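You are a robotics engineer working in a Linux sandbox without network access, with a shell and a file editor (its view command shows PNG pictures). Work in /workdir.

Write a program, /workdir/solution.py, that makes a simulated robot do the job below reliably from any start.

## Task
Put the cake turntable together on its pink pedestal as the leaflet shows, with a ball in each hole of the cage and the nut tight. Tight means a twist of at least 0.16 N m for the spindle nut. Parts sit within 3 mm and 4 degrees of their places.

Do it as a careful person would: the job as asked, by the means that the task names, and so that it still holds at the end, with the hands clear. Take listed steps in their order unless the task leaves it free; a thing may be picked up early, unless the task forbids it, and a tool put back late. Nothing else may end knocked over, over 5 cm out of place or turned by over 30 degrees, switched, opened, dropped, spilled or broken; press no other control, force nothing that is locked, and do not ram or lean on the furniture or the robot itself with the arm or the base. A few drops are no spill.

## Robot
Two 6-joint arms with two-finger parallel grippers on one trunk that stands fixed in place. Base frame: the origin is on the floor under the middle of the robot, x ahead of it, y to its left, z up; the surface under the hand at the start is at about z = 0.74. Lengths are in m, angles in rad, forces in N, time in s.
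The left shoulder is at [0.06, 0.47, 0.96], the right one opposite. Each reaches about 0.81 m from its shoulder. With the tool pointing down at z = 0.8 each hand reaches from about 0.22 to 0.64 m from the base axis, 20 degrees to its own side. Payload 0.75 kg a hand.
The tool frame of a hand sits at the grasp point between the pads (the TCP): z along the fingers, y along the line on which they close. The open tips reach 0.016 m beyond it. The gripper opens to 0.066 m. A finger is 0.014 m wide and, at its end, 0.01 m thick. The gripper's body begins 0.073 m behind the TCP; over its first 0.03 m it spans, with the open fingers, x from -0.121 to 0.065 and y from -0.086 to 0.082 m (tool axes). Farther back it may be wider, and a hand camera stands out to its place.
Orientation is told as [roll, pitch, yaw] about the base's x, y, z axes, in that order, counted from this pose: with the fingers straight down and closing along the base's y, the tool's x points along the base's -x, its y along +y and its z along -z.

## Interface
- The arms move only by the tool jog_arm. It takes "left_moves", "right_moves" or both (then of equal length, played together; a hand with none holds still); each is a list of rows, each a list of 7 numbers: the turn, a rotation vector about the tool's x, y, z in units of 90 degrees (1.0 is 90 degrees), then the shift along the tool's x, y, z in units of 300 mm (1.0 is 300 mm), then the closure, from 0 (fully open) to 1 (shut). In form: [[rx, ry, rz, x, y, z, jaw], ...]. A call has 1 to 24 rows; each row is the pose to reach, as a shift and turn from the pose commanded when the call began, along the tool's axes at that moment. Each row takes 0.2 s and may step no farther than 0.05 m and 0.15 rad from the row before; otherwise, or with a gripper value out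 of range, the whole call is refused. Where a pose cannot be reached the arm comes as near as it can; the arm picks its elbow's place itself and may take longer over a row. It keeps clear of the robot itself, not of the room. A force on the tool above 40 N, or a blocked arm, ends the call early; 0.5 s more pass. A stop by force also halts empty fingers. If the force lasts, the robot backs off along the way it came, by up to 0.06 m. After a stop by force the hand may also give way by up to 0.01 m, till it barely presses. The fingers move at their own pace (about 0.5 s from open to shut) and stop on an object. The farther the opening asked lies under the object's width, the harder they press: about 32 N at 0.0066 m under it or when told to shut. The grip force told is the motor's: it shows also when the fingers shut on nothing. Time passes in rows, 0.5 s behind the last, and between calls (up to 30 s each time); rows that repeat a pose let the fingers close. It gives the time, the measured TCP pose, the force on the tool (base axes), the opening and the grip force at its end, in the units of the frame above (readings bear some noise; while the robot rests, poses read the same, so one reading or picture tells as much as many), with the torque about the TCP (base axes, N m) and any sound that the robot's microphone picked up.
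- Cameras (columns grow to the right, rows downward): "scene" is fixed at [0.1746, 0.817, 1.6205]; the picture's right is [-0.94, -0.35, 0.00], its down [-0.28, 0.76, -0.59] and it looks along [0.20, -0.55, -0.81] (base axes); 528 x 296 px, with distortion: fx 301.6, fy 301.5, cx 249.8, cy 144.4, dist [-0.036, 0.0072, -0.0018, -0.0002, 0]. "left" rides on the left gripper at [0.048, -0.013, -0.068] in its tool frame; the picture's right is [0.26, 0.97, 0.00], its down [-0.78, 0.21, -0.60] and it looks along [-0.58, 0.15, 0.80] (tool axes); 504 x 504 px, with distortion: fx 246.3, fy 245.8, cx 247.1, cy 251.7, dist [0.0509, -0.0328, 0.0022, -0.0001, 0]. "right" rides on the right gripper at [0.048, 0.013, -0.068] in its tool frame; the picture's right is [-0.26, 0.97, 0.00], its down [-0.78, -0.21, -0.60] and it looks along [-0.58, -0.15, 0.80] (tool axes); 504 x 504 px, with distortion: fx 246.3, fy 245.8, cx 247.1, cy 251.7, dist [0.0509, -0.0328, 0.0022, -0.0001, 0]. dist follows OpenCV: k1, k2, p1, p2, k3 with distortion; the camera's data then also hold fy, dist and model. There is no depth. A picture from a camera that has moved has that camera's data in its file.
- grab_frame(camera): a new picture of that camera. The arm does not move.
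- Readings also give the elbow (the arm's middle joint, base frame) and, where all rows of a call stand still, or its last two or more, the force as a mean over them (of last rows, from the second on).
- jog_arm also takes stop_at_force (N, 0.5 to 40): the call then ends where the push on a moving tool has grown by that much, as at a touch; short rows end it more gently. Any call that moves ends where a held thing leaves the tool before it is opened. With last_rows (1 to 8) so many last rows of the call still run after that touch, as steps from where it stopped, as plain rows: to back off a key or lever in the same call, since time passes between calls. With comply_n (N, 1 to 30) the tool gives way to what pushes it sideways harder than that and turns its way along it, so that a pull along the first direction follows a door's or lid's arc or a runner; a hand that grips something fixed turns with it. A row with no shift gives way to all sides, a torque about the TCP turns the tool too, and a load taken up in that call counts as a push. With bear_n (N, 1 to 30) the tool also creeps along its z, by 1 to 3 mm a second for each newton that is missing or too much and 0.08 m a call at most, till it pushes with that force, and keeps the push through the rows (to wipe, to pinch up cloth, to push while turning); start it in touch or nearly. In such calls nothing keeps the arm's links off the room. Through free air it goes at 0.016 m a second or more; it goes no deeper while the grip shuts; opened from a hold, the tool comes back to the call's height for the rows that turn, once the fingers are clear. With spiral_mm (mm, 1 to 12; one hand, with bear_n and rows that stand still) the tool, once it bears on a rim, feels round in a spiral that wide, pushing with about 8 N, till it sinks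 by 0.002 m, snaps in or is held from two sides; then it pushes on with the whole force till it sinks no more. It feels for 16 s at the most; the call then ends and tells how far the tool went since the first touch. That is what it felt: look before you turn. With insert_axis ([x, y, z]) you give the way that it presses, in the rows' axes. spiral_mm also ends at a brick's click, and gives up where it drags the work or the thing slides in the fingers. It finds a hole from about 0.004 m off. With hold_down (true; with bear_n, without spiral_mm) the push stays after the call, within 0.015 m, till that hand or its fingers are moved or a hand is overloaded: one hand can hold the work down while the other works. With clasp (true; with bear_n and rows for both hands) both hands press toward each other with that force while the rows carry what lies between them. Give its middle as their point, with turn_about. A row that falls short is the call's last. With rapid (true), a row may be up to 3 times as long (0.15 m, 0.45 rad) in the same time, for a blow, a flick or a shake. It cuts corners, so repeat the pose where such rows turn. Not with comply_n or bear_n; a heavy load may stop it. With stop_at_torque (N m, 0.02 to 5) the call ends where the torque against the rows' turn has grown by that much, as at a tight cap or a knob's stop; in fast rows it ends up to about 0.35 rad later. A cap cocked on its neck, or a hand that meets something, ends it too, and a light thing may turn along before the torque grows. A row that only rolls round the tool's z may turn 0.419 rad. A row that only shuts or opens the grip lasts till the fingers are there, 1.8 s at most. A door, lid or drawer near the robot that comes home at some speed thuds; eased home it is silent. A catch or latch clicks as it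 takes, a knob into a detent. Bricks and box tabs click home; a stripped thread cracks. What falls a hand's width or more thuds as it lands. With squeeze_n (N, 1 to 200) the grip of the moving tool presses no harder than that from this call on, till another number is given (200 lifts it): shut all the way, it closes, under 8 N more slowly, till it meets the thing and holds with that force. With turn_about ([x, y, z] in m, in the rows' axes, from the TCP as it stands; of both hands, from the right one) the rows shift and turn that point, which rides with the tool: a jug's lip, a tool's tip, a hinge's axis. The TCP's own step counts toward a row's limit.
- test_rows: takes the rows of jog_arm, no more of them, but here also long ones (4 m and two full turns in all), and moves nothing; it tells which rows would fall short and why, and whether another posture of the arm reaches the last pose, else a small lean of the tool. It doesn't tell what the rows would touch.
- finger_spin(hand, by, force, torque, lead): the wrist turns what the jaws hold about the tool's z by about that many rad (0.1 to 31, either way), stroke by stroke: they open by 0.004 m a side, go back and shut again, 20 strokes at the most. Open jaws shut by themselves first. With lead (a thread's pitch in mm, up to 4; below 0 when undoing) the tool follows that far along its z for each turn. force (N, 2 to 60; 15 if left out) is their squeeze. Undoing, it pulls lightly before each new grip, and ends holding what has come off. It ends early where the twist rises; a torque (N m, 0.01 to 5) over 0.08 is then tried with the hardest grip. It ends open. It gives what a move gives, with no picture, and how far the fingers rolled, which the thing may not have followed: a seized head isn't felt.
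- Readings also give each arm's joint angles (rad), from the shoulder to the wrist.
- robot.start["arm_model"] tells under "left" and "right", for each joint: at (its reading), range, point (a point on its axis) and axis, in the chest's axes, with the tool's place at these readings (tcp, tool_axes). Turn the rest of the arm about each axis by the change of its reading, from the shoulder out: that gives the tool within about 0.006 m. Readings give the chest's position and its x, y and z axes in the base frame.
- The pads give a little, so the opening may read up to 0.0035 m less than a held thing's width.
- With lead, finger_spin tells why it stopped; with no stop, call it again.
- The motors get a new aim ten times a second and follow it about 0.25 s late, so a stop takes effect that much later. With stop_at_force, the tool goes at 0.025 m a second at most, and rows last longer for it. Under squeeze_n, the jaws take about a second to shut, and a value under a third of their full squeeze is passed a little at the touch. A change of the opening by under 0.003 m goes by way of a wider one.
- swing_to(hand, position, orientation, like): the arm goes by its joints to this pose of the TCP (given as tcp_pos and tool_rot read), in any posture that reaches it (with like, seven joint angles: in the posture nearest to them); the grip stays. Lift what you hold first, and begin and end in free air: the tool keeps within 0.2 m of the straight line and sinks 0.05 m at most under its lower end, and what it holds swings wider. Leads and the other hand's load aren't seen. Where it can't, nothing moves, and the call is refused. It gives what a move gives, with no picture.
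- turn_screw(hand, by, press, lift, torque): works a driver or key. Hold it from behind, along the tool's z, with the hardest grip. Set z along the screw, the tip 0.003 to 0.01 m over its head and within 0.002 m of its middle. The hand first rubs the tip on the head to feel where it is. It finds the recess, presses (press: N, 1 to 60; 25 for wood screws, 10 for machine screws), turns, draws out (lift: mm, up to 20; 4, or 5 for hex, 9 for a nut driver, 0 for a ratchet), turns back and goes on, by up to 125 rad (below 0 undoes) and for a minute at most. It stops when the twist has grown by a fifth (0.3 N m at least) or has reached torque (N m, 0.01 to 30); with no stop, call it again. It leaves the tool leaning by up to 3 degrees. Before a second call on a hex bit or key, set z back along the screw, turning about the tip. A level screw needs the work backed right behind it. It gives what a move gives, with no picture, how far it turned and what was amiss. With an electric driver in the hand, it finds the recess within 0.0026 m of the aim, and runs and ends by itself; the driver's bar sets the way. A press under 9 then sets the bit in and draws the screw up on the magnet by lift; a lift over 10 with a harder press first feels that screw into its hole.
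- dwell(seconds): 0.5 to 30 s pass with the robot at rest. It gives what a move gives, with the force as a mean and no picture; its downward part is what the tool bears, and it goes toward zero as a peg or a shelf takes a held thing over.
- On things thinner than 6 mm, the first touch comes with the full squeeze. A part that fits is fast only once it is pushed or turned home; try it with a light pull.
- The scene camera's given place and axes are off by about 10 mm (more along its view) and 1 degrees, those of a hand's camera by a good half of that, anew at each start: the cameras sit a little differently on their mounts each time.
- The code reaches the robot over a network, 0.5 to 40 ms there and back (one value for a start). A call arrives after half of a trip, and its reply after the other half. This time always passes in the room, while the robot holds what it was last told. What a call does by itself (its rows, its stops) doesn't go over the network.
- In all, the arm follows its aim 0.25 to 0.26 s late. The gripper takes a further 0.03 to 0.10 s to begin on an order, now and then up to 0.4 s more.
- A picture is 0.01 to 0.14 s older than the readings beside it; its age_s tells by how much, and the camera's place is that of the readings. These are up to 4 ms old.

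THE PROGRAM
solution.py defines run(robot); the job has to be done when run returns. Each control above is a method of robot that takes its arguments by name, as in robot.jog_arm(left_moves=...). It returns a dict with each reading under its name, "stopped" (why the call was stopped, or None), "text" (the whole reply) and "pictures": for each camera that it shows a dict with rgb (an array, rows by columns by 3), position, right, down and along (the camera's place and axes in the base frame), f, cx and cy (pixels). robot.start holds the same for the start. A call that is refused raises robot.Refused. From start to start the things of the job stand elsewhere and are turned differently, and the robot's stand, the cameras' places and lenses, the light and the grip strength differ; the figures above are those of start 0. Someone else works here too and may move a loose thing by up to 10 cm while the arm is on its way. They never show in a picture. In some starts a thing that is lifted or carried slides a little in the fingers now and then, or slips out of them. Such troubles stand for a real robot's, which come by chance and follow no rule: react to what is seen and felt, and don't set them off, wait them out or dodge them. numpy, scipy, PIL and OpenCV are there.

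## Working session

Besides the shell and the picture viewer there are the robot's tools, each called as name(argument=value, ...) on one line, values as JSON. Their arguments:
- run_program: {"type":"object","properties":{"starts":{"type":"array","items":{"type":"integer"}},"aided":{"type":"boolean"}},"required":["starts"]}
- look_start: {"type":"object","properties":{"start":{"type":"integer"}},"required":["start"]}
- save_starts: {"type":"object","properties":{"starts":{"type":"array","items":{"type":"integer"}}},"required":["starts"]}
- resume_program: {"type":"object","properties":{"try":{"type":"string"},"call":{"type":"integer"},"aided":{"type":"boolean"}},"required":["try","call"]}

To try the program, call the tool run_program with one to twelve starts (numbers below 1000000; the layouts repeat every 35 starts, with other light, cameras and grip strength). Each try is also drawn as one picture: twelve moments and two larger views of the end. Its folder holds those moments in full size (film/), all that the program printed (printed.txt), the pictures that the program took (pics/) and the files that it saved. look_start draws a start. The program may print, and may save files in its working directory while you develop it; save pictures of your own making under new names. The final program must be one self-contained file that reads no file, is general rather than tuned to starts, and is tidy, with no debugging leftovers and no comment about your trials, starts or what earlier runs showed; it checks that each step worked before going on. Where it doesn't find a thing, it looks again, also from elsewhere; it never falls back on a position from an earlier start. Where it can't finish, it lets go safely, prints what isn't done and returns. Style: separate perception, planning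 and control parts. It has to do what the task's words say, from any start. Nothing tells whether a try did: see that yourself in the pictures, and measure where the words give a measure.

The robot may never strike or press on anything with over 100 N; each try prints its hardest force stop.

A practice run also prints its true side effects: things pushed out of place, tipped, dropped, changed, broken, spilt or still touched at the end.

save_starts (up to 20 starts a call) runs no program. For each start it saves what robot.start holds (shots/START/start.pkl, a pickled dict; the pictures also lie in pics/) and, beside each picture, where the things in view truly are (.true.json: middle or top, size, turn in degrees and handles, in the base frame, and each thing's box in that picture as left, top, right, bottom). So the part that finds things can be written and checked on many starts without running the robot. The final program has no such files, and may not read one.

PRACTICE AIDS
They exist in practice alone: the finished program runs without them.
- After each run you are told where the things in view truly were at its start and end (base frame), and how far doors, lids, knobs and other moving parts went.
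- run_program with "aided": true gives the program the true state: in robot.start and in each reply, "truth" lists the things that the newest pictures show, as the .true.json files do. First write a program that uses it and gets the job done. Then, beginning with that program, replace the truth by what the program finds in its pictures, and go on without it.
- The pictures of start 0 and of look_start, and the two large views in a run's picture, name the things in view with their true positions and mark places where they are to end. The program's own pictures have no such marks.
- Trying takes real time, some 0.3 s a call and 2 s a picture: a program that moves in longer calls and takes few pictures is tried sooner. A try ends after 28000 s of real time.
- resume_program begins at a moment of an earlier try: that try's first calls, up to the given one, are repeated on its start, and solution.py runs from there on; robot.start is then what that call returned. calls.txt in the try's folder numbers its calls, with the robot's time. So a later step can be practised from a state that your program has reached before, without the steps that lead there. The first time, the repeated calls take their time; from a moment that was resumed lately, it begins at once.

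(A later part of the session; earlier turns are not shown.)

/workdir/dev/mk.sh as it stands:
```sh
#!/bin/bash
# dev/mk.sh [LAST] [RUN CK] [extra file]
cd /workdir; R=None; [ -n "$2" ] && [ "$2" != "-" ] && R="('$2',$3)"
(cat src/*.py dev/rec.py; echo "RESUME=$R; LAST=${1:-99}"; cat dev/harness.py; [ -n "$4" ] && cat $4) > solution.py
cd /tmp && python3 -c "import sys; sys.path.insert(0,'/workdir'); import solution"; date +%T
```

```bash
cd /workdir; cat src/e_job.py
```

```text
# ======================================================================================================
# The job
# ======================================================================================================

class Job:
    """The leaflet's steps. Each one checks its result, and can be begun again after a trouble."""

    ATTEMPTS = 8
    CLOSE_LOOKS = {"left": ((PEDESTAL, (-1.2, 0, 1.3)), (CAGE, (0,)), (PLATTER, (0.8,))),
                   "right": ((CAGE, (1.2, 0, -1.3)), (DISC, (0.5,)), (PEDESTAL, (0,)))}

    def __init__(self, robot):
        self.room = Room()
        self.hands = Hands(robot, self.room)

    def steps(self):
        return [("finding the parts", self.survey), ("bringing the pedestal within reach", self.ready_pedestal),
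                ("the bush", self.fit_bush), ("the cage", self.fit_cage),
                *[(f"ball {number}", self.add_ball) for number in range(1, len(POCKETS) + 1)],
                ("a ball in each hole", self.complete_cage), ("the disc", self.fit_disc),
                ("starting the nut", self.start_nut), ("tightening the nut", self.tighten_nut),
                ("the platter", self.fit_platter)]

    def persist(self, step):
        """Tries a step till it has worked; False if it never does."""
        for attempt in range(self.ATTEMPTS):
            try:
                if attempt:
                    self.hands.recover(regrasp=attempt > 1)
                step()
                return True
            except Exception as trouble:  # whatever goes wrong, the hands must still end empty and clear
                print(f"Trouble: {trouble}.")
        return False

    def survey(self):
        """Looks the table over, and calibrates both arms on the large parts that they see."""
        hands, room, pictures = self.hands, self.room, []
        for arm in hands.arms:
            arm.anchor()
        for arm in hands.arms:
            swept = hands.sweep(arm)
            arm.camera.balance([picture.raw for picture in swept])
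            calibrate_mount(arm.camera, swept)
            room.note_landmarks(swept)
            pictures += swept
            for shape, turns in self.CLOSE_LOOKS[arm.hand]:
                spot = room.sighted(shape)
                close = [] if spot is None else hands.look_round(spot, turns, arm)
                room.note_landmarks(close)
                pictures += close
        if room.sighted(PEDESTAL) is None:
            raise Trouble("the pedestal cannot be found")
        room.furnish([arm.camera for arm in hands.arms], pictures)

    def ready_pedestal(self):
        pedestal = self.room.built_in(PEDESTAL)
        spot = nearer_spot(self.hands.left.chain, pedestal.spot, self.room.besides(pedestal))
        if spot is not None:
            self.hands.slide_pedestal(spot)

    def confirm(self, shape, height, picture, tolerance=0.004):
        """Checks in the picture that a part sits on its seat; if not, it counts as loose again."""
        room, thing = self.room, self.room.built_in(shape)
        if not room.refit(thing, picture, 0.005):
            self.hands.miss(thing)
        off = thing.spot - room.on_axis(height)
        if max(norm(off[:2]), off[2]) > tolerance or thing.place[2, 2] < np.cos(0.08):
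            thing.fitted = False
            raise Trouble(f"the {shape.name} is not on its seat")
        thing.place = pose(room.on_axis(height))

    def fit_part(self, shape, rest, entry):
        if not self.room.built_in(shape):
            arm = self.hands.fetch(shape, self.room.on_axis(rest))
            self.hands.thread_on(rest, entry)
            self.hands.leave(self.room.on_axis(rest), True)
            picture = arm.look()
            self.hands.check_stack(picture)
            self.confirm(shape, rest, picture)

    def fit_bush(self):
        self.fit_part(BUSH, RACE, THREAD_TOP)

    def fit_cage(self):
        self.fit_part(CAGE, RACE, SHOULDER)

    def fit_disc(self):
        self.fit_part(DISC, DISC_SEAT, SHOULDER)

    def count_balls(self):
        arm = self.hands.nearest_arm(self.room.on_axis(0))
        picture = self.hands.view(arm, viewpoint(arm.chain, self.room.on_axis(RACE), distance=0.15))
        if not self.room.inspect_cage(picture, margin=0.0):
            self.hands.check_stack(picture)
            raise Trouble("the cage's holes do not show")
        return sum(self.room.filled)

    def add_ball(self):
        hands, room = self.hands, self.room
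        if not any(room.filled) and not hands.load:
            self.count_balls()
        if not all(room.filled):
            index = room.filled.index(False)
            arm = hands.fetch(BALL, room.pocket(index) + 0.0062 * UP)
            hands.drop_in(index)
            room.inspect_cage(arm.look())
            if not room.filled[index]:
                hands.last_seen[BALL] = room.pocket(index)
                raise Trouble("the ball did not stay in its hole")

    def complete_cage(self):
        if self.hands.load or self.count_balls() < len(POCKETS):
            self.add_ball()
            if self.count_balls() < len(POCKETS):
                raise Trouble("a hole of the cage is still empty")

    def start_nut(self):
        hands, room, arm = self.hands, self.room, self.hands.left
        if not room.built_in(NUT):
            hands.fetch(NUT, room.on_axis(NUT_START), [arm], [0.0])
            hands.thread_on(NUT_START, THREAD_TOP, nut_attitude(arm.chain, room.on_axis(NUT_START), STROKE))
            try:
                hands.stroke(arm)
            finally:
                hands.leave(room.on_axis(NUT_START - PITCH), True)
            picture = arm.look()
            hands.check_stack(picture)
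            self.confirm(NUT, NUT_START - PITCH, picture)

    def tighten_nut(self):
        self.start_nut()
        nut = self.room.built_in(NUT)
        self.hands.screw_down(nut)
        nut.place = pose(self.room.on_axis(NUT_SEAT))
        picture = self.hands.left.look()
        self.hands.check_stack(picture)
        if not self.room.refit(nut, picture, 0.003) or norm(nut.spot - self.room.on_axis(NUT_SEAT)) > 0.003:
            raise Trouble("the nut is not down on the bush")

    def fit_platter(self):
        hands, room, arm = self.hands, self.room, self.hands.left
        if not room.built_in(PLATTER):
            if not hands.load:
                platter, _, *pinch = hands.plan_pinch()
                hands.take_platter(platter, *pinch)
            hands.lay_platter()
        picture = hands.view(arm, viewpoint(arm.chain, room.on_axis(PLATTER_SEAT + PLATTER.height)))
        self.confirm(PLATTER, PLATTER_SEAT, picture, 0.009)

    def withdraw(self):
        self.hands.recover(regrasp=True)
        for arm in self.hands.arms:
            self.hands.park(arm)


def run(robot):
    job = Job(robot)
    steps = job.steps()
    while steps and job.persist(steps[0][1]):
        steps.pop(0)
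    job.persist(job.withdraw)
    print("Not done: " + ", ".join(name for name, _ in steps) + "." if steps else "The turntable is together.")
```

```bash
cd /workdir; cat src/d_control.py
```

```text
# ======================================================================================================
# Control
# ======================================================================================================

class Arm:
    """Moves one arm to true poses in spite of its soft, sticking joints."""

    SAG = np.array([0, 0.0125, 0.007, 0.015, 0.007, 0])  # how far each joint hangs under its aim, per lever
    PLAY = np.array([0.002, 0.013, 0.007, 0.003, 0.006, 0.003])  # how far each joint trails by friction
    ROLL_STIFFNESS = 7.5  # N m per rad

    def __init__(self, robot, hand):
        self.robot, self.hand = robot, hand
        model = robot.start["arm_model"][hand]
        self.chain = Kinematics(np.add(robot.start["chest position"], model["point"][1]), model["axis"][0][2])
        self.jaw, self.trim, self.side, self.anchored = 0.0, np.zeros(6), np.zeros(6), False
        self.read(robot.start)
        self.goal = self.aim = self.joints
        self.camera = Camera(robot.start["pictures"][hand], self.chain, self.joints)

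    def read(self, reply):
        self.reply = reply
        self.joints = np.delete(reply[self.hand + "_joint angles"], 2)
        self.width = reply[self.hand + "_width"]

    @property
    def tool(self):
        return self.chain.true_pose(self.joints)

    def aim_for(self, joints):
        return joints - self.SAG * self.chain.levers(joints) + self.PLAY * self.side - self.trim

    def anchor(self):
        """Rows count from the motors' aim, so this gives them an aim that is known outright."""
        self.goal, self.side = self.joints, np.zeros(6)
        lifted = np.clip(self.joints + [0, -0.02, 0.02, 0, 0, 0], self.chain.LOW + 0.02, self.chain.HIGH - 0.02)
        aim = self.chain.forward(self.aim_for(lifted))
        angles = Rotation.from_matrix(aim[:3, :3] @ DOWN).as_euler("xyz")
        self.read(self.robot.swing_to(hand=self.hand, position=aim[:3, 3].tolist(), orientation=angles.tolist(),
                                      like=list(self.reply[self.hand + "_joint angles"])))
        self.goal, self.aim, self.anchored = self.joints, self.chain.inverse(aim), True

    def follow(self, path):
        """Runs through joint angles."""
        for first in range(0, len(path), 24):
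            origin, rows = inv(self.chain.forward(self.aim)), []
            lead = self.aim - self.goal
            for joints in path[first:first + 24]:
                self.side = np.clip(self.side + (joints - self.goal) / 0.001, -1, 1)
                lead += np.clip(0.6 * (self.aim_for(joints) - joints - lead), -0.012, 0.012)
                self.goal, self.aim = joints, joints + lead
                step = untwist(origin @ self.chain.forward(self.aim))
                rows.append([*map(float, step[3:] / (np.pi / 2)), *map(float, step[:3] / 0.3), self.jaw])
            self.jog(rows)

    def jog(self, rows):
        """Sends the rows. If the arm stops short, they count from where it stands from then on."""
        try:
            self.read(self.robot.jog_arm(**{self.hand + "_moves": rows}))
            reasons = [text for key, text in self.reply.items() if text and (key == "stopped" or "out of reach" in key)]
        except self.robot.Refused as refusal:
            reasons = [refusal]
        if reasons:
            self.goal, self.aim, self.anchored = self.joints, self.joints + self.aim - self.goal, False
            raise Trouble(f"the {self.hand} arm stopped short ({reasons[0]})")

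    def line(self, first, last, pace):
        """Joint angles of the rows along a straight line; it starts and ends slowly."""
        tools = [self.chain.forward(self.chain.between(first, last, share)) for share in np.linspace(0, 1, 5)]
        ways = 4 * np.array([untwist(inv(before) @ after) for before, after in zip(tools, tools[1:])])
        turn = max(norm(ways[:, 3:], axis=1).max(), 0.8 * abs(last - first)[3:].sum())
        count = int(np.ceil(max(norm(ways[0, :3]) / pace, turn / min(0.095, 6 * pace)))) + 2
        steps = np.minimum(1, np.minimum(np.arange(1, count + 1) / 2, np.arange(count, 0, -1) ** 2 / 6))
        return [self.chain.between(first, last, share) for share in np.cumsum(steps) / steps.sum()]

    def move(self, *tools, pace=0.03):
        """Goes through the poses along straight lines, at about this distance a row."""
        path = [self.goal]
        for tool in tools:
            joints = self.chain.joints_for(tool)
            if joints is None:
                raise Trouble(f"the {self.hand} hand does not reach there")
            path += self.line(path[-1], joints, pace)
        self.follow(path[1:])

    def learn(self):
        """Makes up from now on for what the joints fall short of; only for use in free air."""
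        miss = self.joints - self.goal
        self.trim = self.trim + 0.65 * miss * (abs(miss) > 0.0007)

    def set_opening(self, width):
        self.jaw = float(np.clip(1 - width / OPEN, 0, 1))
        self.jog([[0, 0, 0, 0, 0, 0, self.jaw]] * 4)

    def close_on(self, shape):
        """Shuts the fingers; unless they stop at the part's width, opens them again and returns False."""
        self.set_opening(0)
        holds = -0.0045 < self.width - GRIPS[shape].width < 0.0008
        if not holds:
            self.set_opening(GRIPS[shape].opening)
        return holds

    def roll(self, angle):
        """Turns the last joint alone to an angle."""
        turn = angle - self.goal[5]
        shares = np.linspace(0, 1, int(abs(turn) / 0.4) + 2)[1:]
        self.goal, self.aim = (joints + turn * np.eye(6)[5] for joints in (self.goal, self.aim))
        self.jog([[0, 0, float(self.chain.sign * turn * share / (np.pi / 2)), 0, 0, 0, self.jaw] for share in shares])

    def nudge(self, by):
        """Shifts the motors' aim and changes nothing else."""
        before = self.chain.forward(self.aim)
        aim = self.chain.inverse(shifted(before, by))
        self.goal, self.aim = self.goal + aim - self.aim, aim
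        self.jog([[0, 0, 0, *map(float, by @ before[:3, :3] / 0.3), self.jaw]] * 2)

    @property
    def wind_up(self):
        """The twist with which the last joint strains toward smaller angles, its own friction included."""
        return self.ROLL_STIFFNESS * (self.joints[5] - self.aim[5])

    def look(self):
        return Picture(self.camera, self.robot.grab_frame(camera=self.hand)["pictures"][self.hand], self.width)

    def above(self, tool):
        """How far the hand stands above a pose."""
        return self.tool[2, 3] - tool[2, 3]

    def lower(self, tool, heights, free=True):
        """Sinks in stages to these heights above the pose; False as soon as something holds it up.

        The joints keep their direction on the way down, so the hand runs far more truly than it can be
        shifted. In free air each stage makes up for the miss of the one before."""
        for height in heights:
            way = abs(self.above(tool) - height)
            self.move(shifted(tool, height * UP), pace=np.clip(way / 3, 0.002, 0.008))
            if self.above(tool) - height > (0.0075 if free else 0.0055):
                return False
            if free:
                self.learn()
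        return True

    def settle(self, tool, heights, tolerance):
        """Sinks to the pose, and anew while the joints stick too far off it; False if something holds the hand up."""
        short = 0
        for attempt in range(6):
            if not self.lower(tool, heights):
                return False
            miss = self.tool[:3, 3] - tool[:3, 3] - heights[-1] * UP
            short += miss[2] > 0.0046
            if norm(miss / tolerance) < 1 + 0.15 * attempt or short == 2:
                break
            self.move(shifted(tool, (heights[-1] + 0.016) * UP), pace=0.008)
            heights = [heights[-1] + 0.006, heights[-1]]
        return short < 2


@dataclass
class Load:
    """A part in a hand, and its pose in the tool's frame."""
    arm: Arm
    thing: Thing
    held: np.ndarray
    way: list  # the hand's way to the part and on into free air
    trail: list  # the poses through which it has been carried since

    def blocker(self):
        return Thing(self.thing.shape, self.arm.tool @ self.held)


class Hands:
    """Moves both hands about the room, looks with them, and takes and leaves parts."""

    STANDS = {"left": [(0.38, 0.6, 0.2, -0.1), (0.55, 0.52, 0, 0), (0.38, 0.35, -0.2, -0.15),
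                       (0.53, 0.25, -0.3, 0.1), (0.38, 0.1, -0.5, -0.1)],
              "right": [(0.38, -0.28, 0, -0.15), (0.55, -0.28, 0, 0), (0.5, -0.1, 0.5, 0.2), (0.36, -0.06, 0.4, -0.1)]}

    def __init__(self, robot, room):
        self.left, self.right = self.arms = [Arm(robot, hand) for hand in ("left", "right")]
        self.room, self.load, self.last_seen, self.searches = room, None, {}, 0

    # ---- moving about

    def go(self, arm, tool):
        points, pace, trail = [BODY, finger_points(arm.width)], 0.03, []
        if self.load and self.load.arm is arm:
            points.append(apply(self.load.held, surface_points(self.load.thing.shape)))
            pace, trail = PACES.get(self.load.thing.shape, pace), self.load.trail
        arm.trim = np.zeros(6)
        way = route(arm.chain, arm.tool, within_reach(arm.chain, tool), np.vstack(points), self.room.things)
        trail += [arm.tool, way[0]]
        arm.move(*way, pace=pace)
        trail += way[1:]

    def park(self, arm):
        rest = pose([0.32, -arm.chain.sign * 0.5, 0.97], attitude(0))
        if norm(arm.tool[:3, 3] - rest[:3, 3]) > 0.03:
            self.go(arm, rest)

    def travel(self, arm, tool):
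        """Takes the hand and its load through free air to a pose, the other hand out of the way."""
        other = self.right if arm is self.left else self.left
        if other.chain.sign * (tool[1, 3] - other.tool[1, 3]) < 0.36:
            self.park(other)
        self.go(arm, tool)

    def rise(self, arm, height):
        arm.trim = np.zeros(6)
        arm.move(within_reach(arm.chain, shifted(arm.chain.true_pose(arm.goal), height * UP)), pace=0.012)

    # ---- looking

    def view(self, arm, tool):
        self.travel(arm, tool)
        return arm.look()

    def sweep(self, arm, turn=0.0):
        """Pictures of the arm's half of the table, from well above everything on it."""
        return [self.view(arm, pose([x, y, 0.98], attitude(heading + turn, lean)))
                for x, y, heading, lean in self.STANDS[arm.hand]]

    def nearest_arm(self, spot):
        return min(self.arms, key=lambda arm: norm(arm.chain.shoulder - spot))

    def look_round(self, spot, turns=(-1.2, 0, 1.2), arm=None):
        """Pictures of a spot from above and from several sides."""
        arm = arm or self.nearest_arm(spot)
        tools = [viewpoint(arm.chain, np.r_[spot[:2], 0.78], turn, 0.15 * abs(turn)) for turn in turns]
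        return [self.view(arm, tool) for tool in tools if tool is not None and tool[2, 3] > 0.91 and tool[0, 3] < 0.58]

    def locate(self, shape):
        """A loose part of this kind.

        If none is known it is sought where one was last seen, then everywhere, and at last under the platter."""
        room, spot = self.room, self.last_seen.pop(shape, None)
        if spot is not None:
            room.find(shape, self.look_round(spot), (spot, 0.16), fallen=True)
        if not room.loose(shape):
            self.searches += 1
            turn = (0.0, -0.6, 0.6)[self.searches % 3]
            room.find(shape, self.sweep(self.left, turn) + self.sweep(self.right, turn), fallen=True)
        if not room.loose(shape) and self.searches == 2 and room.loose(PLATTER):
            spot = self.set_platter_aside()
            room.find(shape, self.look_round(spot), (spot, 0.16), fallen=True)
        if not room.loose(shape):
            raise Trouble(f"no {shape.name} can be found")
        self.searches = 0
        return min(room.loose(shape), key=lambda thing: norm(thing.spot - room.on_axis(0)))

    def miss(self, thing):
        """Notes that a thing is not where it should be, so that it will be sought."""
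        if thing.shape is not PEDESTAL:
            self.room.things = self.room.besides(thing)
            self.room.false_spots.append(thing.spot)
        self.last_seen[thing.shape] = thing.spot
        raise Trouble(f"the {thing.shape.name} is not where it was")

    def check_stack(self, picture):
        if not self.room.refit_stack(picture, [self.load.blocker()] if self.load else []):
            self.miss(self.room.built_in(PEDESTAL))

    def check_load(self):
        """Looks how the part sits in the fingers now, and returns the picture."""
        picture = self.load.arm.look()
        held = fit_held(self.load.thing.shape, self.load.held, picture)
        self.load.held = self.load.held if held is None else held
        return picture

    # ---- taking and leaving parts

    def reach_round(self, arm, thing, tool):
        """Brings the open fingers down round a thing, measuring it on the way; returns the corrected grasp."""
        grip = GRIPS[thing.shape]
        arm.jaw = 1 - grip.opening / OPEN
        clear = thing.shape.height - grip.height + 0.015
        self.travel(arm, shifted(tool, (clear + 0.03) * UP))
        for heights, tolerance in (([clear], 0.01), ([clear / 3, 0], 0.0022)):
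            before = thing.place
            if not self.room.refit(thing, arm.look()):
                self.miss(thing)
            tool = thing.place @ inv(before) @ tool if thing.lying else shifted(tool, thing.spot - before[:3, 3])
            if not arm.settle(tool, heights, tolerance):
                if thing.shape is not BALL or arm.above(tool) > 0.0068:
                    raise Trouble(f"the fingers met something beside the {thing.shape.name}")
                arm.trim = np.zeros(6)  # resting on a tray's rim, the fingers still reach to the ball's middle
                arm.move(tool, pace=0.003)
        return tool

    def take(self, arm, thing, tool):
        tool = self.reach_round(arm, thing, tool)
        held = inv(arm.tool) @ thing.place
        held = thing.shape.turned_over(held) if held[2, 2] > 0 else held
        if not arm.close_on(thing.shape):
            self.miss(thing)
        self.room.things.remove(thing)
        over = within_reach(arm.chain, shifted(tool, 0.04 * UP))
        self.load = Load(arm, thing, shifted(held, [0, -held[1, 3], 0]), [over, tool, over], [])
        arm.move(over, pace=0.012)

    def slide_pedestal(self, spot):
        """Draws the bare pedestal over the table by its spindle."""
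        arm, pedestal = self.left, self.room.built_in(PEDESTAL)
        _, tool = best_grasp(arm.chain, PEDESTAL, pedestal.spot, self.room.besides(pedestal))
        if tool is None:
            raise Trouble("the hand cannot take the pedestal by its spindle")
        tool = self.reach_round(arm, pedestal, tool)
        if not arm.close_on(PEDESTAL):
            self.miss(pedestal)
        start = arm.tool
        arm.move(shifted(tool, (spot - pedestal.spot) * [1, 1, 0]), pace=0.003)
        arm.move(arm.tool, pace=0.003)
        self.room.move_stack(pedestal.spot + (arm.tool - start)[:3, 3] * [1, 1, 0])
        arm.set_opening(GRIPS[PEDESTAL].opening)
        self.rise(arm, 0.08)
        self.check_stack(arm.look())

    def let_go(self, place, opening, fitted):
        arm, thing = self.load.arm, self.load.thing
        self.load, thing.place, thing.fitted = None, place, fitted
        self.room.things.append(thing)
        arm.set_opening(opening)

    def leave(self, spot, fitted):
        """Lets the load go where it stands, and draws the hand up."""
        arm = self.load.arm
        self.let_go(pose(spot), GRIPS[self.load.thing.shape].opening, fitted)
        self.rise(arm, 0.045)

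    def put_back(self):
        """Returns the load to where it was taken, by the way that it came."""
        arm, thing, (away, *way) = self.load.arm, self.load.thing, self.load.way
        arm.move(*self.load.trail[::-1], way[-1], pace=0.02)
        self.load.trail = []
        arm.move(*way[-2::-1], pace=0.005)
        self.let_go(thing.place, GRIPS[thing.shape].opening if thing.shape in GRIPS else OPEN, False)
        arm.move(away, pace=0.008)

    def fetch(self, shape, spot, arms=None, leans=LEANS):
        """Gets a part into the hand that can best bring it to the spot, by way of a relay if need be."""
        if self.load and self.load.thing.shape is not shape:
            self.put_back()
        for _ in range(3):
            if self.load:
                return self.load.arm
            thing = self.locate(shape)
            cost, tool, arm = min(((*best_transfer(arm.chain, thing, spot, self.room.things, leans), arm)
                                   for arm in arms or self.arms), key=lambda plan: plan[0])
            relay = self.plan_relay(thing, spot, leans) if cost > 0.6 else None
            if relay and relay[0] < cost:
                self.take(relay[1], thing, relay[2])
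                self.set_down(relay[3])
            elif np.isfinite(cost):
                if shape is DISC:
                    self.preview(arm, inv(tool) @ thing.place, spot)
                self.take(arm, thing, tool)
            elif any(norm(platter.spot - thing.spot) < 0.15 for platter in self.room.loose(PLATTER)):
                self.set_platter_aside()
        if not self.load:
            raise Trouble(f"no hand can bring the {shape.name}")
        return self.load.arm

    def preview(self, arm, held, spot):
        """Measures the turntable from the very posture in which a wide load will later hide it."""
        _, tool = best_placing(arm.chain, held, spot, GRIPS[DISC], self.room.things)
        if tool is not None:
            self.check_stack(self.view(arm, shifted(tool, 0.06 * UP)))

    def plan_relay(self, thing, spot, leans):
        """The cost, the arm, its grasp and the spot for first setting a part down within easier reach."""
        others, taker, options = self.room.besides(thing), self.nearest_arm(spot), []
        giver = min(self.arms, key=lambda arm: best_grasp(arm.chain, thing.shape, thing.spot, others)[0])
        for middle in relay_spots(thing, giver.chain, taker.chain, self.room.things):
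            first, tool = best_transfer(giver.chain, thing, middle, self.room.things)
            second, _ = best_transfer(taker.chain, Thing(thing.shape, pose(middle)), spot, others, leans)
            options.append((0.5 + 0.3 * first + second, giver, tool, middle))
        return min(options, key=lambda option: option[0], default=None)

    def placing(self, spot, rotation=None):
        """The tool's pose that stands the load on the spot, turned as little as may be from a given one."""
        chain, shape, held = self.load.arm.chain, self.load.thing.shape, self.load.held
        if rotation is None:
            cost, tool = (best_grasp(chain, BALL, spot, self.room.things) if shape is BALL else
                          best_placing(chain, held, spot, GRIPS[shape], self.room.things))
            if not np.isfinite(cost):
                raise Trouble(f"the {self.load.arm.hand} hand cannot stand the {shape.name} there")
            rotation = tool[:3, :3]
        if shape in (BALL, NUT):
            middle = shape.height / 2 * UP
            return pose(spot + middle - rotation @ apply(held, middle), rotation)
        turned = rotation @ held[:3, :3]
        return pose(spot, rot_z(np.arctan2(turned[1, 0], turned[0, 0]))) @ inv(held)

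    def set_down(self, spot):
        arm, tool = self.load.arm, self.placing(spot)
        self.travel(arm, shifted(tool, 0.035 * UP))
        self.check_load()
        tool = self.placing(spot, tool[:3, :3])
        arm.lower(tool, [0.012, 0.004])
        arm.lower(tool, [-0.001], free=False)
        self.leave(spot, False)

    def drop_in(self, index):
        """Lets the held ball go in the mouth of a pocket; the fingertips stay above the cage."""
        arm, room = self.load.arm, self.room
        tool = self.placing(room.pocket(index) + 0.0062 * UP)
        picture = self.view_with_load(shifted(tool, 0.04 * UP))
        if not room.inspect_cage(picture, [self.load.blocker()]):
            self.check_stack(picture)
        if room.filled[index]:
            raise Trouble("the pocket holds a ball already")
        tool = self.placing(room.pocket(index) + 0.0062 * UP, tool[:3, :3])
        room.filled[index] = True
        if not arm.settle(tool, [0.015, 0.005, 0], 0.0025):
            raise Trouble("something is in the pocket already")
        self.leave(room.pocket(index), True)

    def view_with_load(self, tool):
        self.travel(self.load.arm, tool)
        return self.check_load()

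    def thread_on(self, rest, entry, rotation=None):
        """Lowers the load over the spindle to its seat; entry is the height at which the fit gets close."""
        arm, room, name = self.load.arm, self.room, self.load.thing.shape.name
        tool = self.placing(room.on_axis(rest), rotation)
        self.check_stack(self.view_with_load(shifted(tool, (THREAD_TOP - rest + 0.03) * UP)))
        tool = self.placing(room.on_axis(rest), tool[:3, :3])
        arm.lower(tool, [THREAD_TOP - rest + 0.012])
        for nudge in (0 * UP, 0 * UP, *0.001 * compass(4), *0.002 * compass(4, 0.8)):
            self.check_stack(self.check_load())
            tool = self.placing(room.on_axis(rest) + nudge, tool[:3, :3])
            depths = [*np.arange(entry - rest - 0.005, 0.002, -0.006), -0.0015]
            if arm.settle(tool, [THREAD_TOP - rest + 0.005, entry - rest + 0.002], np.array([0.001, 0.001, 0.003])):
                arm.lower(tool, depths, free=False)
                if arm.above(tool) < min(0.01, 0.55 * (entry - rest)):
                    return
            arm.move(shifted(tool, (THREAD_TOP - rest + 0.014) * UP), pace=0.008)
        raise Trouble(f"the {name} does not go on the spindle")

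    # ---- the nut

    def screw_down(self, nut):
        """Turns the nut stroke by stroke till it stands the twist."""
        arm, room, opening = self.left, self.room, GRIPS[NUT].opening
        rotation = nut_attitude(arm.chain, nut.spot, -STROKE)
        arm.jaw = 1 - opening / OPEN
        self.check_stack(self.view(arm, shifted(grasp_pose(NUT, nut.spot, rotation), 0.025 * UP)))
        arm.settle(grasp_pose(NUT, nut.spot, rotation), [0.014, 0.006, 0.002], 0.002)
        for _ in range(12):
            self.check_stack(arm.look())
            self.wind_back(arm, grasp_pose(NUT, nut.spot, rotation))
            if not arm.close_on(NUT):
                raise Trouble("the fingers did not close on the nut")
            tight = self.stroke(arm)
            arm.set_opening(opening)
            nut.place[2, 3] = max(room.on_axis(NUT_SEAT)[2], nut.spot[2] - PITCH * STROKE / np.pi)
            if tight:
                return self.rise(arm, 0.035)
        raise Trouble("the nut does not get tight")

    @staticmethod
    def wind_back(arm, tool):
        """Rolls the open hand back and centres it on the nut; rolling shakes the joints loose, so they follow."""
        for attempt in range(5):
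            arm.nudge(np.clip(0.8 * (tool[:3, 3] - arm.tool[:3, 3]), -0.004, 0.004))
            if attempt:
                arm.roll(0)
            arm.roll(STROKE)
            if norm((tool[:3, 3] - arm.tool[:3, 3]) / [0.001, 0.001, 0.0025]) < 1 + 0.2 * attempt:
                break

    @staticmethod
    def stroke(arm):
        """Turns the held nut in steps that shrink as it resists, pressing the pedestal down; True once it is tight."""
        arm.nudge(-0.005 * UP)
        firm = 0
        while arm.goal[5] > 0.01 - STROKE and arm.wind_up < TIGHT and firm < 4:
            arm.roll(max(-STROKE, arm.goal[5] - min(0.27, (TIGHT + 0.05 - arm.wind_up) / 1.2)))
            firm += arm.wind_up > FIRM
        tight = arm.wind_up >= TIGHT or firm == 4
        arm.roll(arm.joints[5])
        arm.nudge(0.004 * UP)
        return tight

    # ---- the platter

    def plan_pinch(self, to_stand=False):
        """Looks at the loose platter; returns it, and the side, bearing, dip and depth of the best pinch."""
        arm, room, platter = self.left, self.room, self.locate(PLATTER)
        if not room.refit(platter, self.view(arm, viewpoint(arm.chain, platter.spot + 0.039 * UP)), 0.004):
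            self.miss(platter)
        gap = SKIRT if to_stand else SKIRT + platter.spot[2] - floor_at(platter.spot, room.things)
        return platter, *best_rim_grasp(arm.chain, platter.spot, room.on_axis(HUB_TOP), gap, room.besides(platter))

    def take_platter(self, platter, bearing, dip, depth):
        """Pinches the rim from the side and lifts the platter."""
        arm, room = self.left, self.room
        others, hub = room.besides(platter), room.on_axis(HUB_TOP)
        back, *_ = rim_way(platter.spot, bearing, dip, depth, others)
        arm.jaw = 0.0
        self.travel(arm, shifted(back, 0.03 * UP))
        arm.lower(back, [0.01, 0])
        found = fit(PLATTER_SIDE, platter.place, [arm.look()], [0.003, 0.003, 0.003, 0.02, 0.02, 1e-4], WIDE)
        if found.share < 0.35:
            self.miss(platter)
        spot = apply(found.place, rot_z(bearing) @ RIM) - rot_z(bearing) @ RIM
        back, tool, *lift = way = rim_way(spot, bearing, dip, depth, others)
        arm.move(tool @ pose([0, 0, -depth - 0.004]), pace=0.006)
        arm.learn()
        arm.move(tool, pace=0.006)
        arm.set_opening(0)
        if arm.width < 0.008:
            arm.set_opening(OPEN)
            arm.move(back, pace=0.008)
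            raise Trouble("the fingers did not close on the platter")
        room.things, self.load = others, Load(arm, platter, hanging(depth), way, [])
        arm.move(*lift, pace=0.006)
        self.check_load()
        arm.move(platter_hold(self.load.held, np.r_[spot[:2], hub[2]], -0.04, bearing, others), pace=0.012)

    def set_platter_aside(self):
        """Stands the platter somewhere else, and returns the spot that it has covered."""
        arm, (platter, side, bearing, dip, depth) = self.left, self.plan_pinch(to_stand=True)
        spot, way = parking(arm.chain, platter.spot, side, dip, depth, self.room.besides(platter))
        self.take_platter(platter, bearing, dip, depth)
        self.travel(arm, way[-1])
        self.load = Load(arm, Thing(PLATTER, pose(spot)), self.load.held, way, [])
        self.put_back()
        return platter.spot

    def lay_platter(self):
        """Lowers the platter's socket over the disc's hub, lets go and draws the hand out sideways."""
        arm, room, depth = self.left, self.room, HUB_TOP - PLATTER_SEAT
        side = -np.sign(arm.joints[3])
        cost, bearing = best_platter_placing(arm.chain, self.load.held, room.on_axis(HUB_TOP), side, room.things)
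        if not np.isfinite(cost):
            raise Trouble("there is no room to lay the platter on")

        def hold(engaged):
            return platter_hold(self.load.held, room.on_axis(HUB_TOP), engaged, bearing, room.things)

        self.check_stack(self.view_with_load(hold(-0.04)))
        arm.lower(hold(-0.024), [0.006, 0])
        self.check_stack(self.check_load())
        if not arm.settle(hold(-0.004), [0.012, 0.004, 0], np.array([0.0015, 0.0015, 0.004])):
            raise Trouble("the platter met something over the hub")
        self.check_load()
        for engaged in (0.004, 0.01, depth):
            arm.move(hold(engaged), pace=0.003)
        self.check_load()
        if norm(self.load.blocker().spot - room.on_axis(PLATTER_SEAT)) > 0.012:
            raise Trouble("the platter does not go over the hub")
        level, out = platter_release(self.load.held, room.on_axis(HUB_TOP), bearing)
        arm.move(level, pace=0.004)
        if arm.above(level) > 0.008 or arm.width > 0.017:
            raise Trouble("the platter is not down on the disc")
        self.let_go(pose(room.on_axis(PLATTER_SEAT)), 0.038, True)
        arm.move(out, pace=0.008)
        self.rise(arm, 0.06)

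    # ---- after a trouble

    def recover(self, regrasp=False):
        """Gets both hands into free air, and notes a part that has left the fingers."""
        load = self.load
        if load and load.arm.width < 0.006:
            self.last_seen[load.thing.shape], self.load = load.blocker().spot, None
        for arm in self.arms:
            if arm.jaw == 1 and not self.load:
                arm.set_opening(GRIPS[NUT].opening)
            if arm.tool[2, 3] < 0.9:
                self.rise(arm, 0.04)
            if not arm.anchored:
                arm.anchor()
        if self.load and (regrasp or PEDESTAL in self.last_seen):
            self.put_back()
        if PEDESTAL in self.last_seen:
            self.room.find_stack(self.look_round(self.last_seen.pop(PEDESTAL)))
```

```bash
cd /workdir; export OMP_NUM_THREADS=1 OPENBLAS_NUM_THREADS=1; dev/mk.sh 99; cat dev/rec.py dev/harness.py; df -h /workdir | tail -1; free -m
```

```text
18:05:27


# ---------------------------------------------------------------- dev harness
import pickle as _pk, time as _tm, traceback as _tb
class Recorder:
    def __init__(s,robot):
        s._r=robot; s.start=robot.start; s.Refused=robot.Refused; s.calls=[('start',{},s._pack(robot.start))]
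    def _pack(s,r):
        r=dict(r)
        if r.get('pictures'): r['pictures']={k:{**v,'rgb':cv2.imencode('.png',v['rgb'],[cv2.IMWRITE_PNG_COMPRESSION,1])[1]} for k,v in r['pictures'].items()}
        return r
    def __getattr__(s,n):
        def f(**kw):
            r=getattr(s._r,n)(**kw); s.calls.append((n,kw,s._pack(r))); return r
        return f
    def note(s,tag,**kw): s.calls.append(('note',tag,kw))
    def save(s):
        b=_pk.dumps(s.calls)
        for i in range(0,len(b),30_000_000): open('log.pkl'+(str(i//30_000_000) if i else ''),'wb').write(b[i:i+30_000_000])
import io as _io, sys as _sys
_SH={v.name:v for v in list(globals().values()) if isinstance(v,Shape)}
class _P(_pk.Pickler):
    def persistent_id(s,o):
        if isinstance(o,Shape) and _SH.get(o.name) is o: return 'S'+o.name
        if isinstance(o,Recorder): return 'robot'
        if isinstance(o,type) and globals().get(o.__name__) is o and o.__module__==Job.__module__: return 'C'+o.__name__
def _dump(job,f):
    job.room.sightings=[]
    for a in job.hands.arms: a.reply={k:v for k,v in a.reply.items() if k!='pictures'}
    _P(open(f,'wb')).dump(job)
def _load(f,robot):
    class U(_pk.Unpickler):
        def persistent_load(s,i): return robot if i=='robot' else _SH[i[1:]] if i[0]=='S' else globals()[i[1:]]
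    return U(open(f,'rb')).load()
_LOG=open('dev.txt','w') if 'runs' in __import__('os').getcwd() or 1 else None
_R=[None]
def _say(*a):
    r=_R[0]; n=r.base+sum(c[0]!='note' for c in r.calls)-1 if r else 0
    print(n,*[np.round(x*1e3,1).tolist() if isinstance(x,np.ndarray) else round(x,3) if isinstance(x,float) else x for x in a],file=_LOG,flush=True)
_fit0=fit
def fit(shape,guess,pictures,doubt,*a,**k):
    f=_fit0(shape,guess,pictures,doubt,*a,**k)
    if _R[0] and _R[0].on and len(pictures)==1:
        _say('  fit',shape.name,f.place[:3,3],'moved',f.place[:3,3]-guess[:3,3],'tilt',f.place[:2,2],float(f.share),f.count) if shape.name not in('holes',"platter's side",'socket') or len(k)+len(a)==1 and doubt[0]==.003 else 0
        p=pictures[0]; _R[0].note('fit',name=shape.name,count=f.count,shape=(shape.bodies,shape.edges,shape.walls) if shape.name=='turntable' else None,rel=inv(p.place)@f.place,guess=inv(p.place)@guess,share=f.share,mount=p.camera.mount,gains=p.camera.gains,errors=p.camera.chain.errors,told=p.camera.told)
    return f
_move0=Arm.move
def _move(s,*t,**k):
    r=_move0(s,*t,**k)
    if _R[0].on: _say(' ',s.hand[0],'move',t[-1][:3,3],'lean %.2f'%np.arccos(min(1,-t[-1][2,2])),'miss',s.tool[:3,3]-t[-1][:3,3],'w %.1f'%(s.width*1e3),r or '')
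    return r
Arm.move=_move
_open0=Arm.set_opening
def _open(s,w,*a,**k):
    r=_open0(s,w,*a,**k); _say(' ',s.hand[0],'jaw',w,'w %.1f'%(s.width*1e3),s.reply[s.hand+'_grasp_force'],r or ''); return r
Arm.set_opening=_open
_held0=fit_held
def fit_held(shape,held,picture):
    h=_held0(shape,held,picture); _say('  held',shape.name,*((h[:3,3],h[:3,2],'at',(picture.tool@h)[:3,3],(picture.tool@h)[:2,2]) if h is not None else ['NONE'])); return h
_rough0=roughness
def roughness(p,s):
    r=_rough0(p,s); print(' r %s'%(r if r is None else round(r,2)),end='',file=_LOG); return r
_roll0=Arm.roll
def _roll(s,*a,**k):
    r=_roll0(s,*a,**k); _say('  roll %.3f -> %.3f wind %.2f'%(a[0],s.joints[5],s.wind_up),s.reply[s.hand+'_ft_torque'][2],s.tool[:3,3],'w %.1f'%(s.width*1e3),s.reply['stopped'] or ''); return r
_nudge0=Arm.nudge
def _nudge(s,by):
    _nudge0(s,by); _say('  nudge',by,s.tool[:3,3])
Arm.nudge=_nudge
Arm.roll=_roll
_print=print
def print(*a,**k):
    if 'file' not in k and a and str(a[0]).startswith('Trouble'): _say('!!',*a); _sys.exc_info()[0] in (Trouble,None) or _say(_tb.format_exc()); a=('[%d]'%(_R[0].base+sum(c[0]!='note' for c in _R[0].calls)-1),a[0][9:70]); k={'end':' '}
    _print(*a,**k)
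def run(robot):
    robot=_R[0]=Recorder(robot); robot.base=0; robot.on=False; first=0
    try:
        if RESUME:
            job=_load(f'/workdir/runs/{RESUME[0]}/ck{RESUME[1]}.pkl',robot); first=RESUME[1]+(RESUME[0]<'027'); job.hands.__dict__.setdefault('searches',0); robot.base=job.ncall
        else: job=Job(robot)
        for k,(name,step) in list(enumerate(job.steps()))[first:LAST]:
            job.ncall=robot.base+sum(c[0]!='note' for c in robot.calls)-1; robot.on=k>0
            _dump(job,f'ck{k}.pkl'); _say('STEP',k,name); t0=_tm.process_time(); ok=job.persist(step); _say('cpu',_tm.process_time()-t0)
            if k==0:
                for t in job.room.things: _say(t.shape.name,t.spot)
            if not ok: print('FAILED',k,name); break
        else:
            job.ncall=robot.base+sum(c[0]!='note' for c in robot.calls)-1; _dump(job,f'ck{k+1}.pkl'); _say('STEP',k+1); print('ok',k)
        if LAST>20: job.persist(job.withdraw)
    except Exception: print(_tb.format_exc()[-600:])
    robot.save()
/dev/vda        252G  4.0G   78G   5% /
               total        used        free      shared  buff/cache   available
Mem:            3991         386        3532          13         295        3605
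Swap:              0           0           0
```

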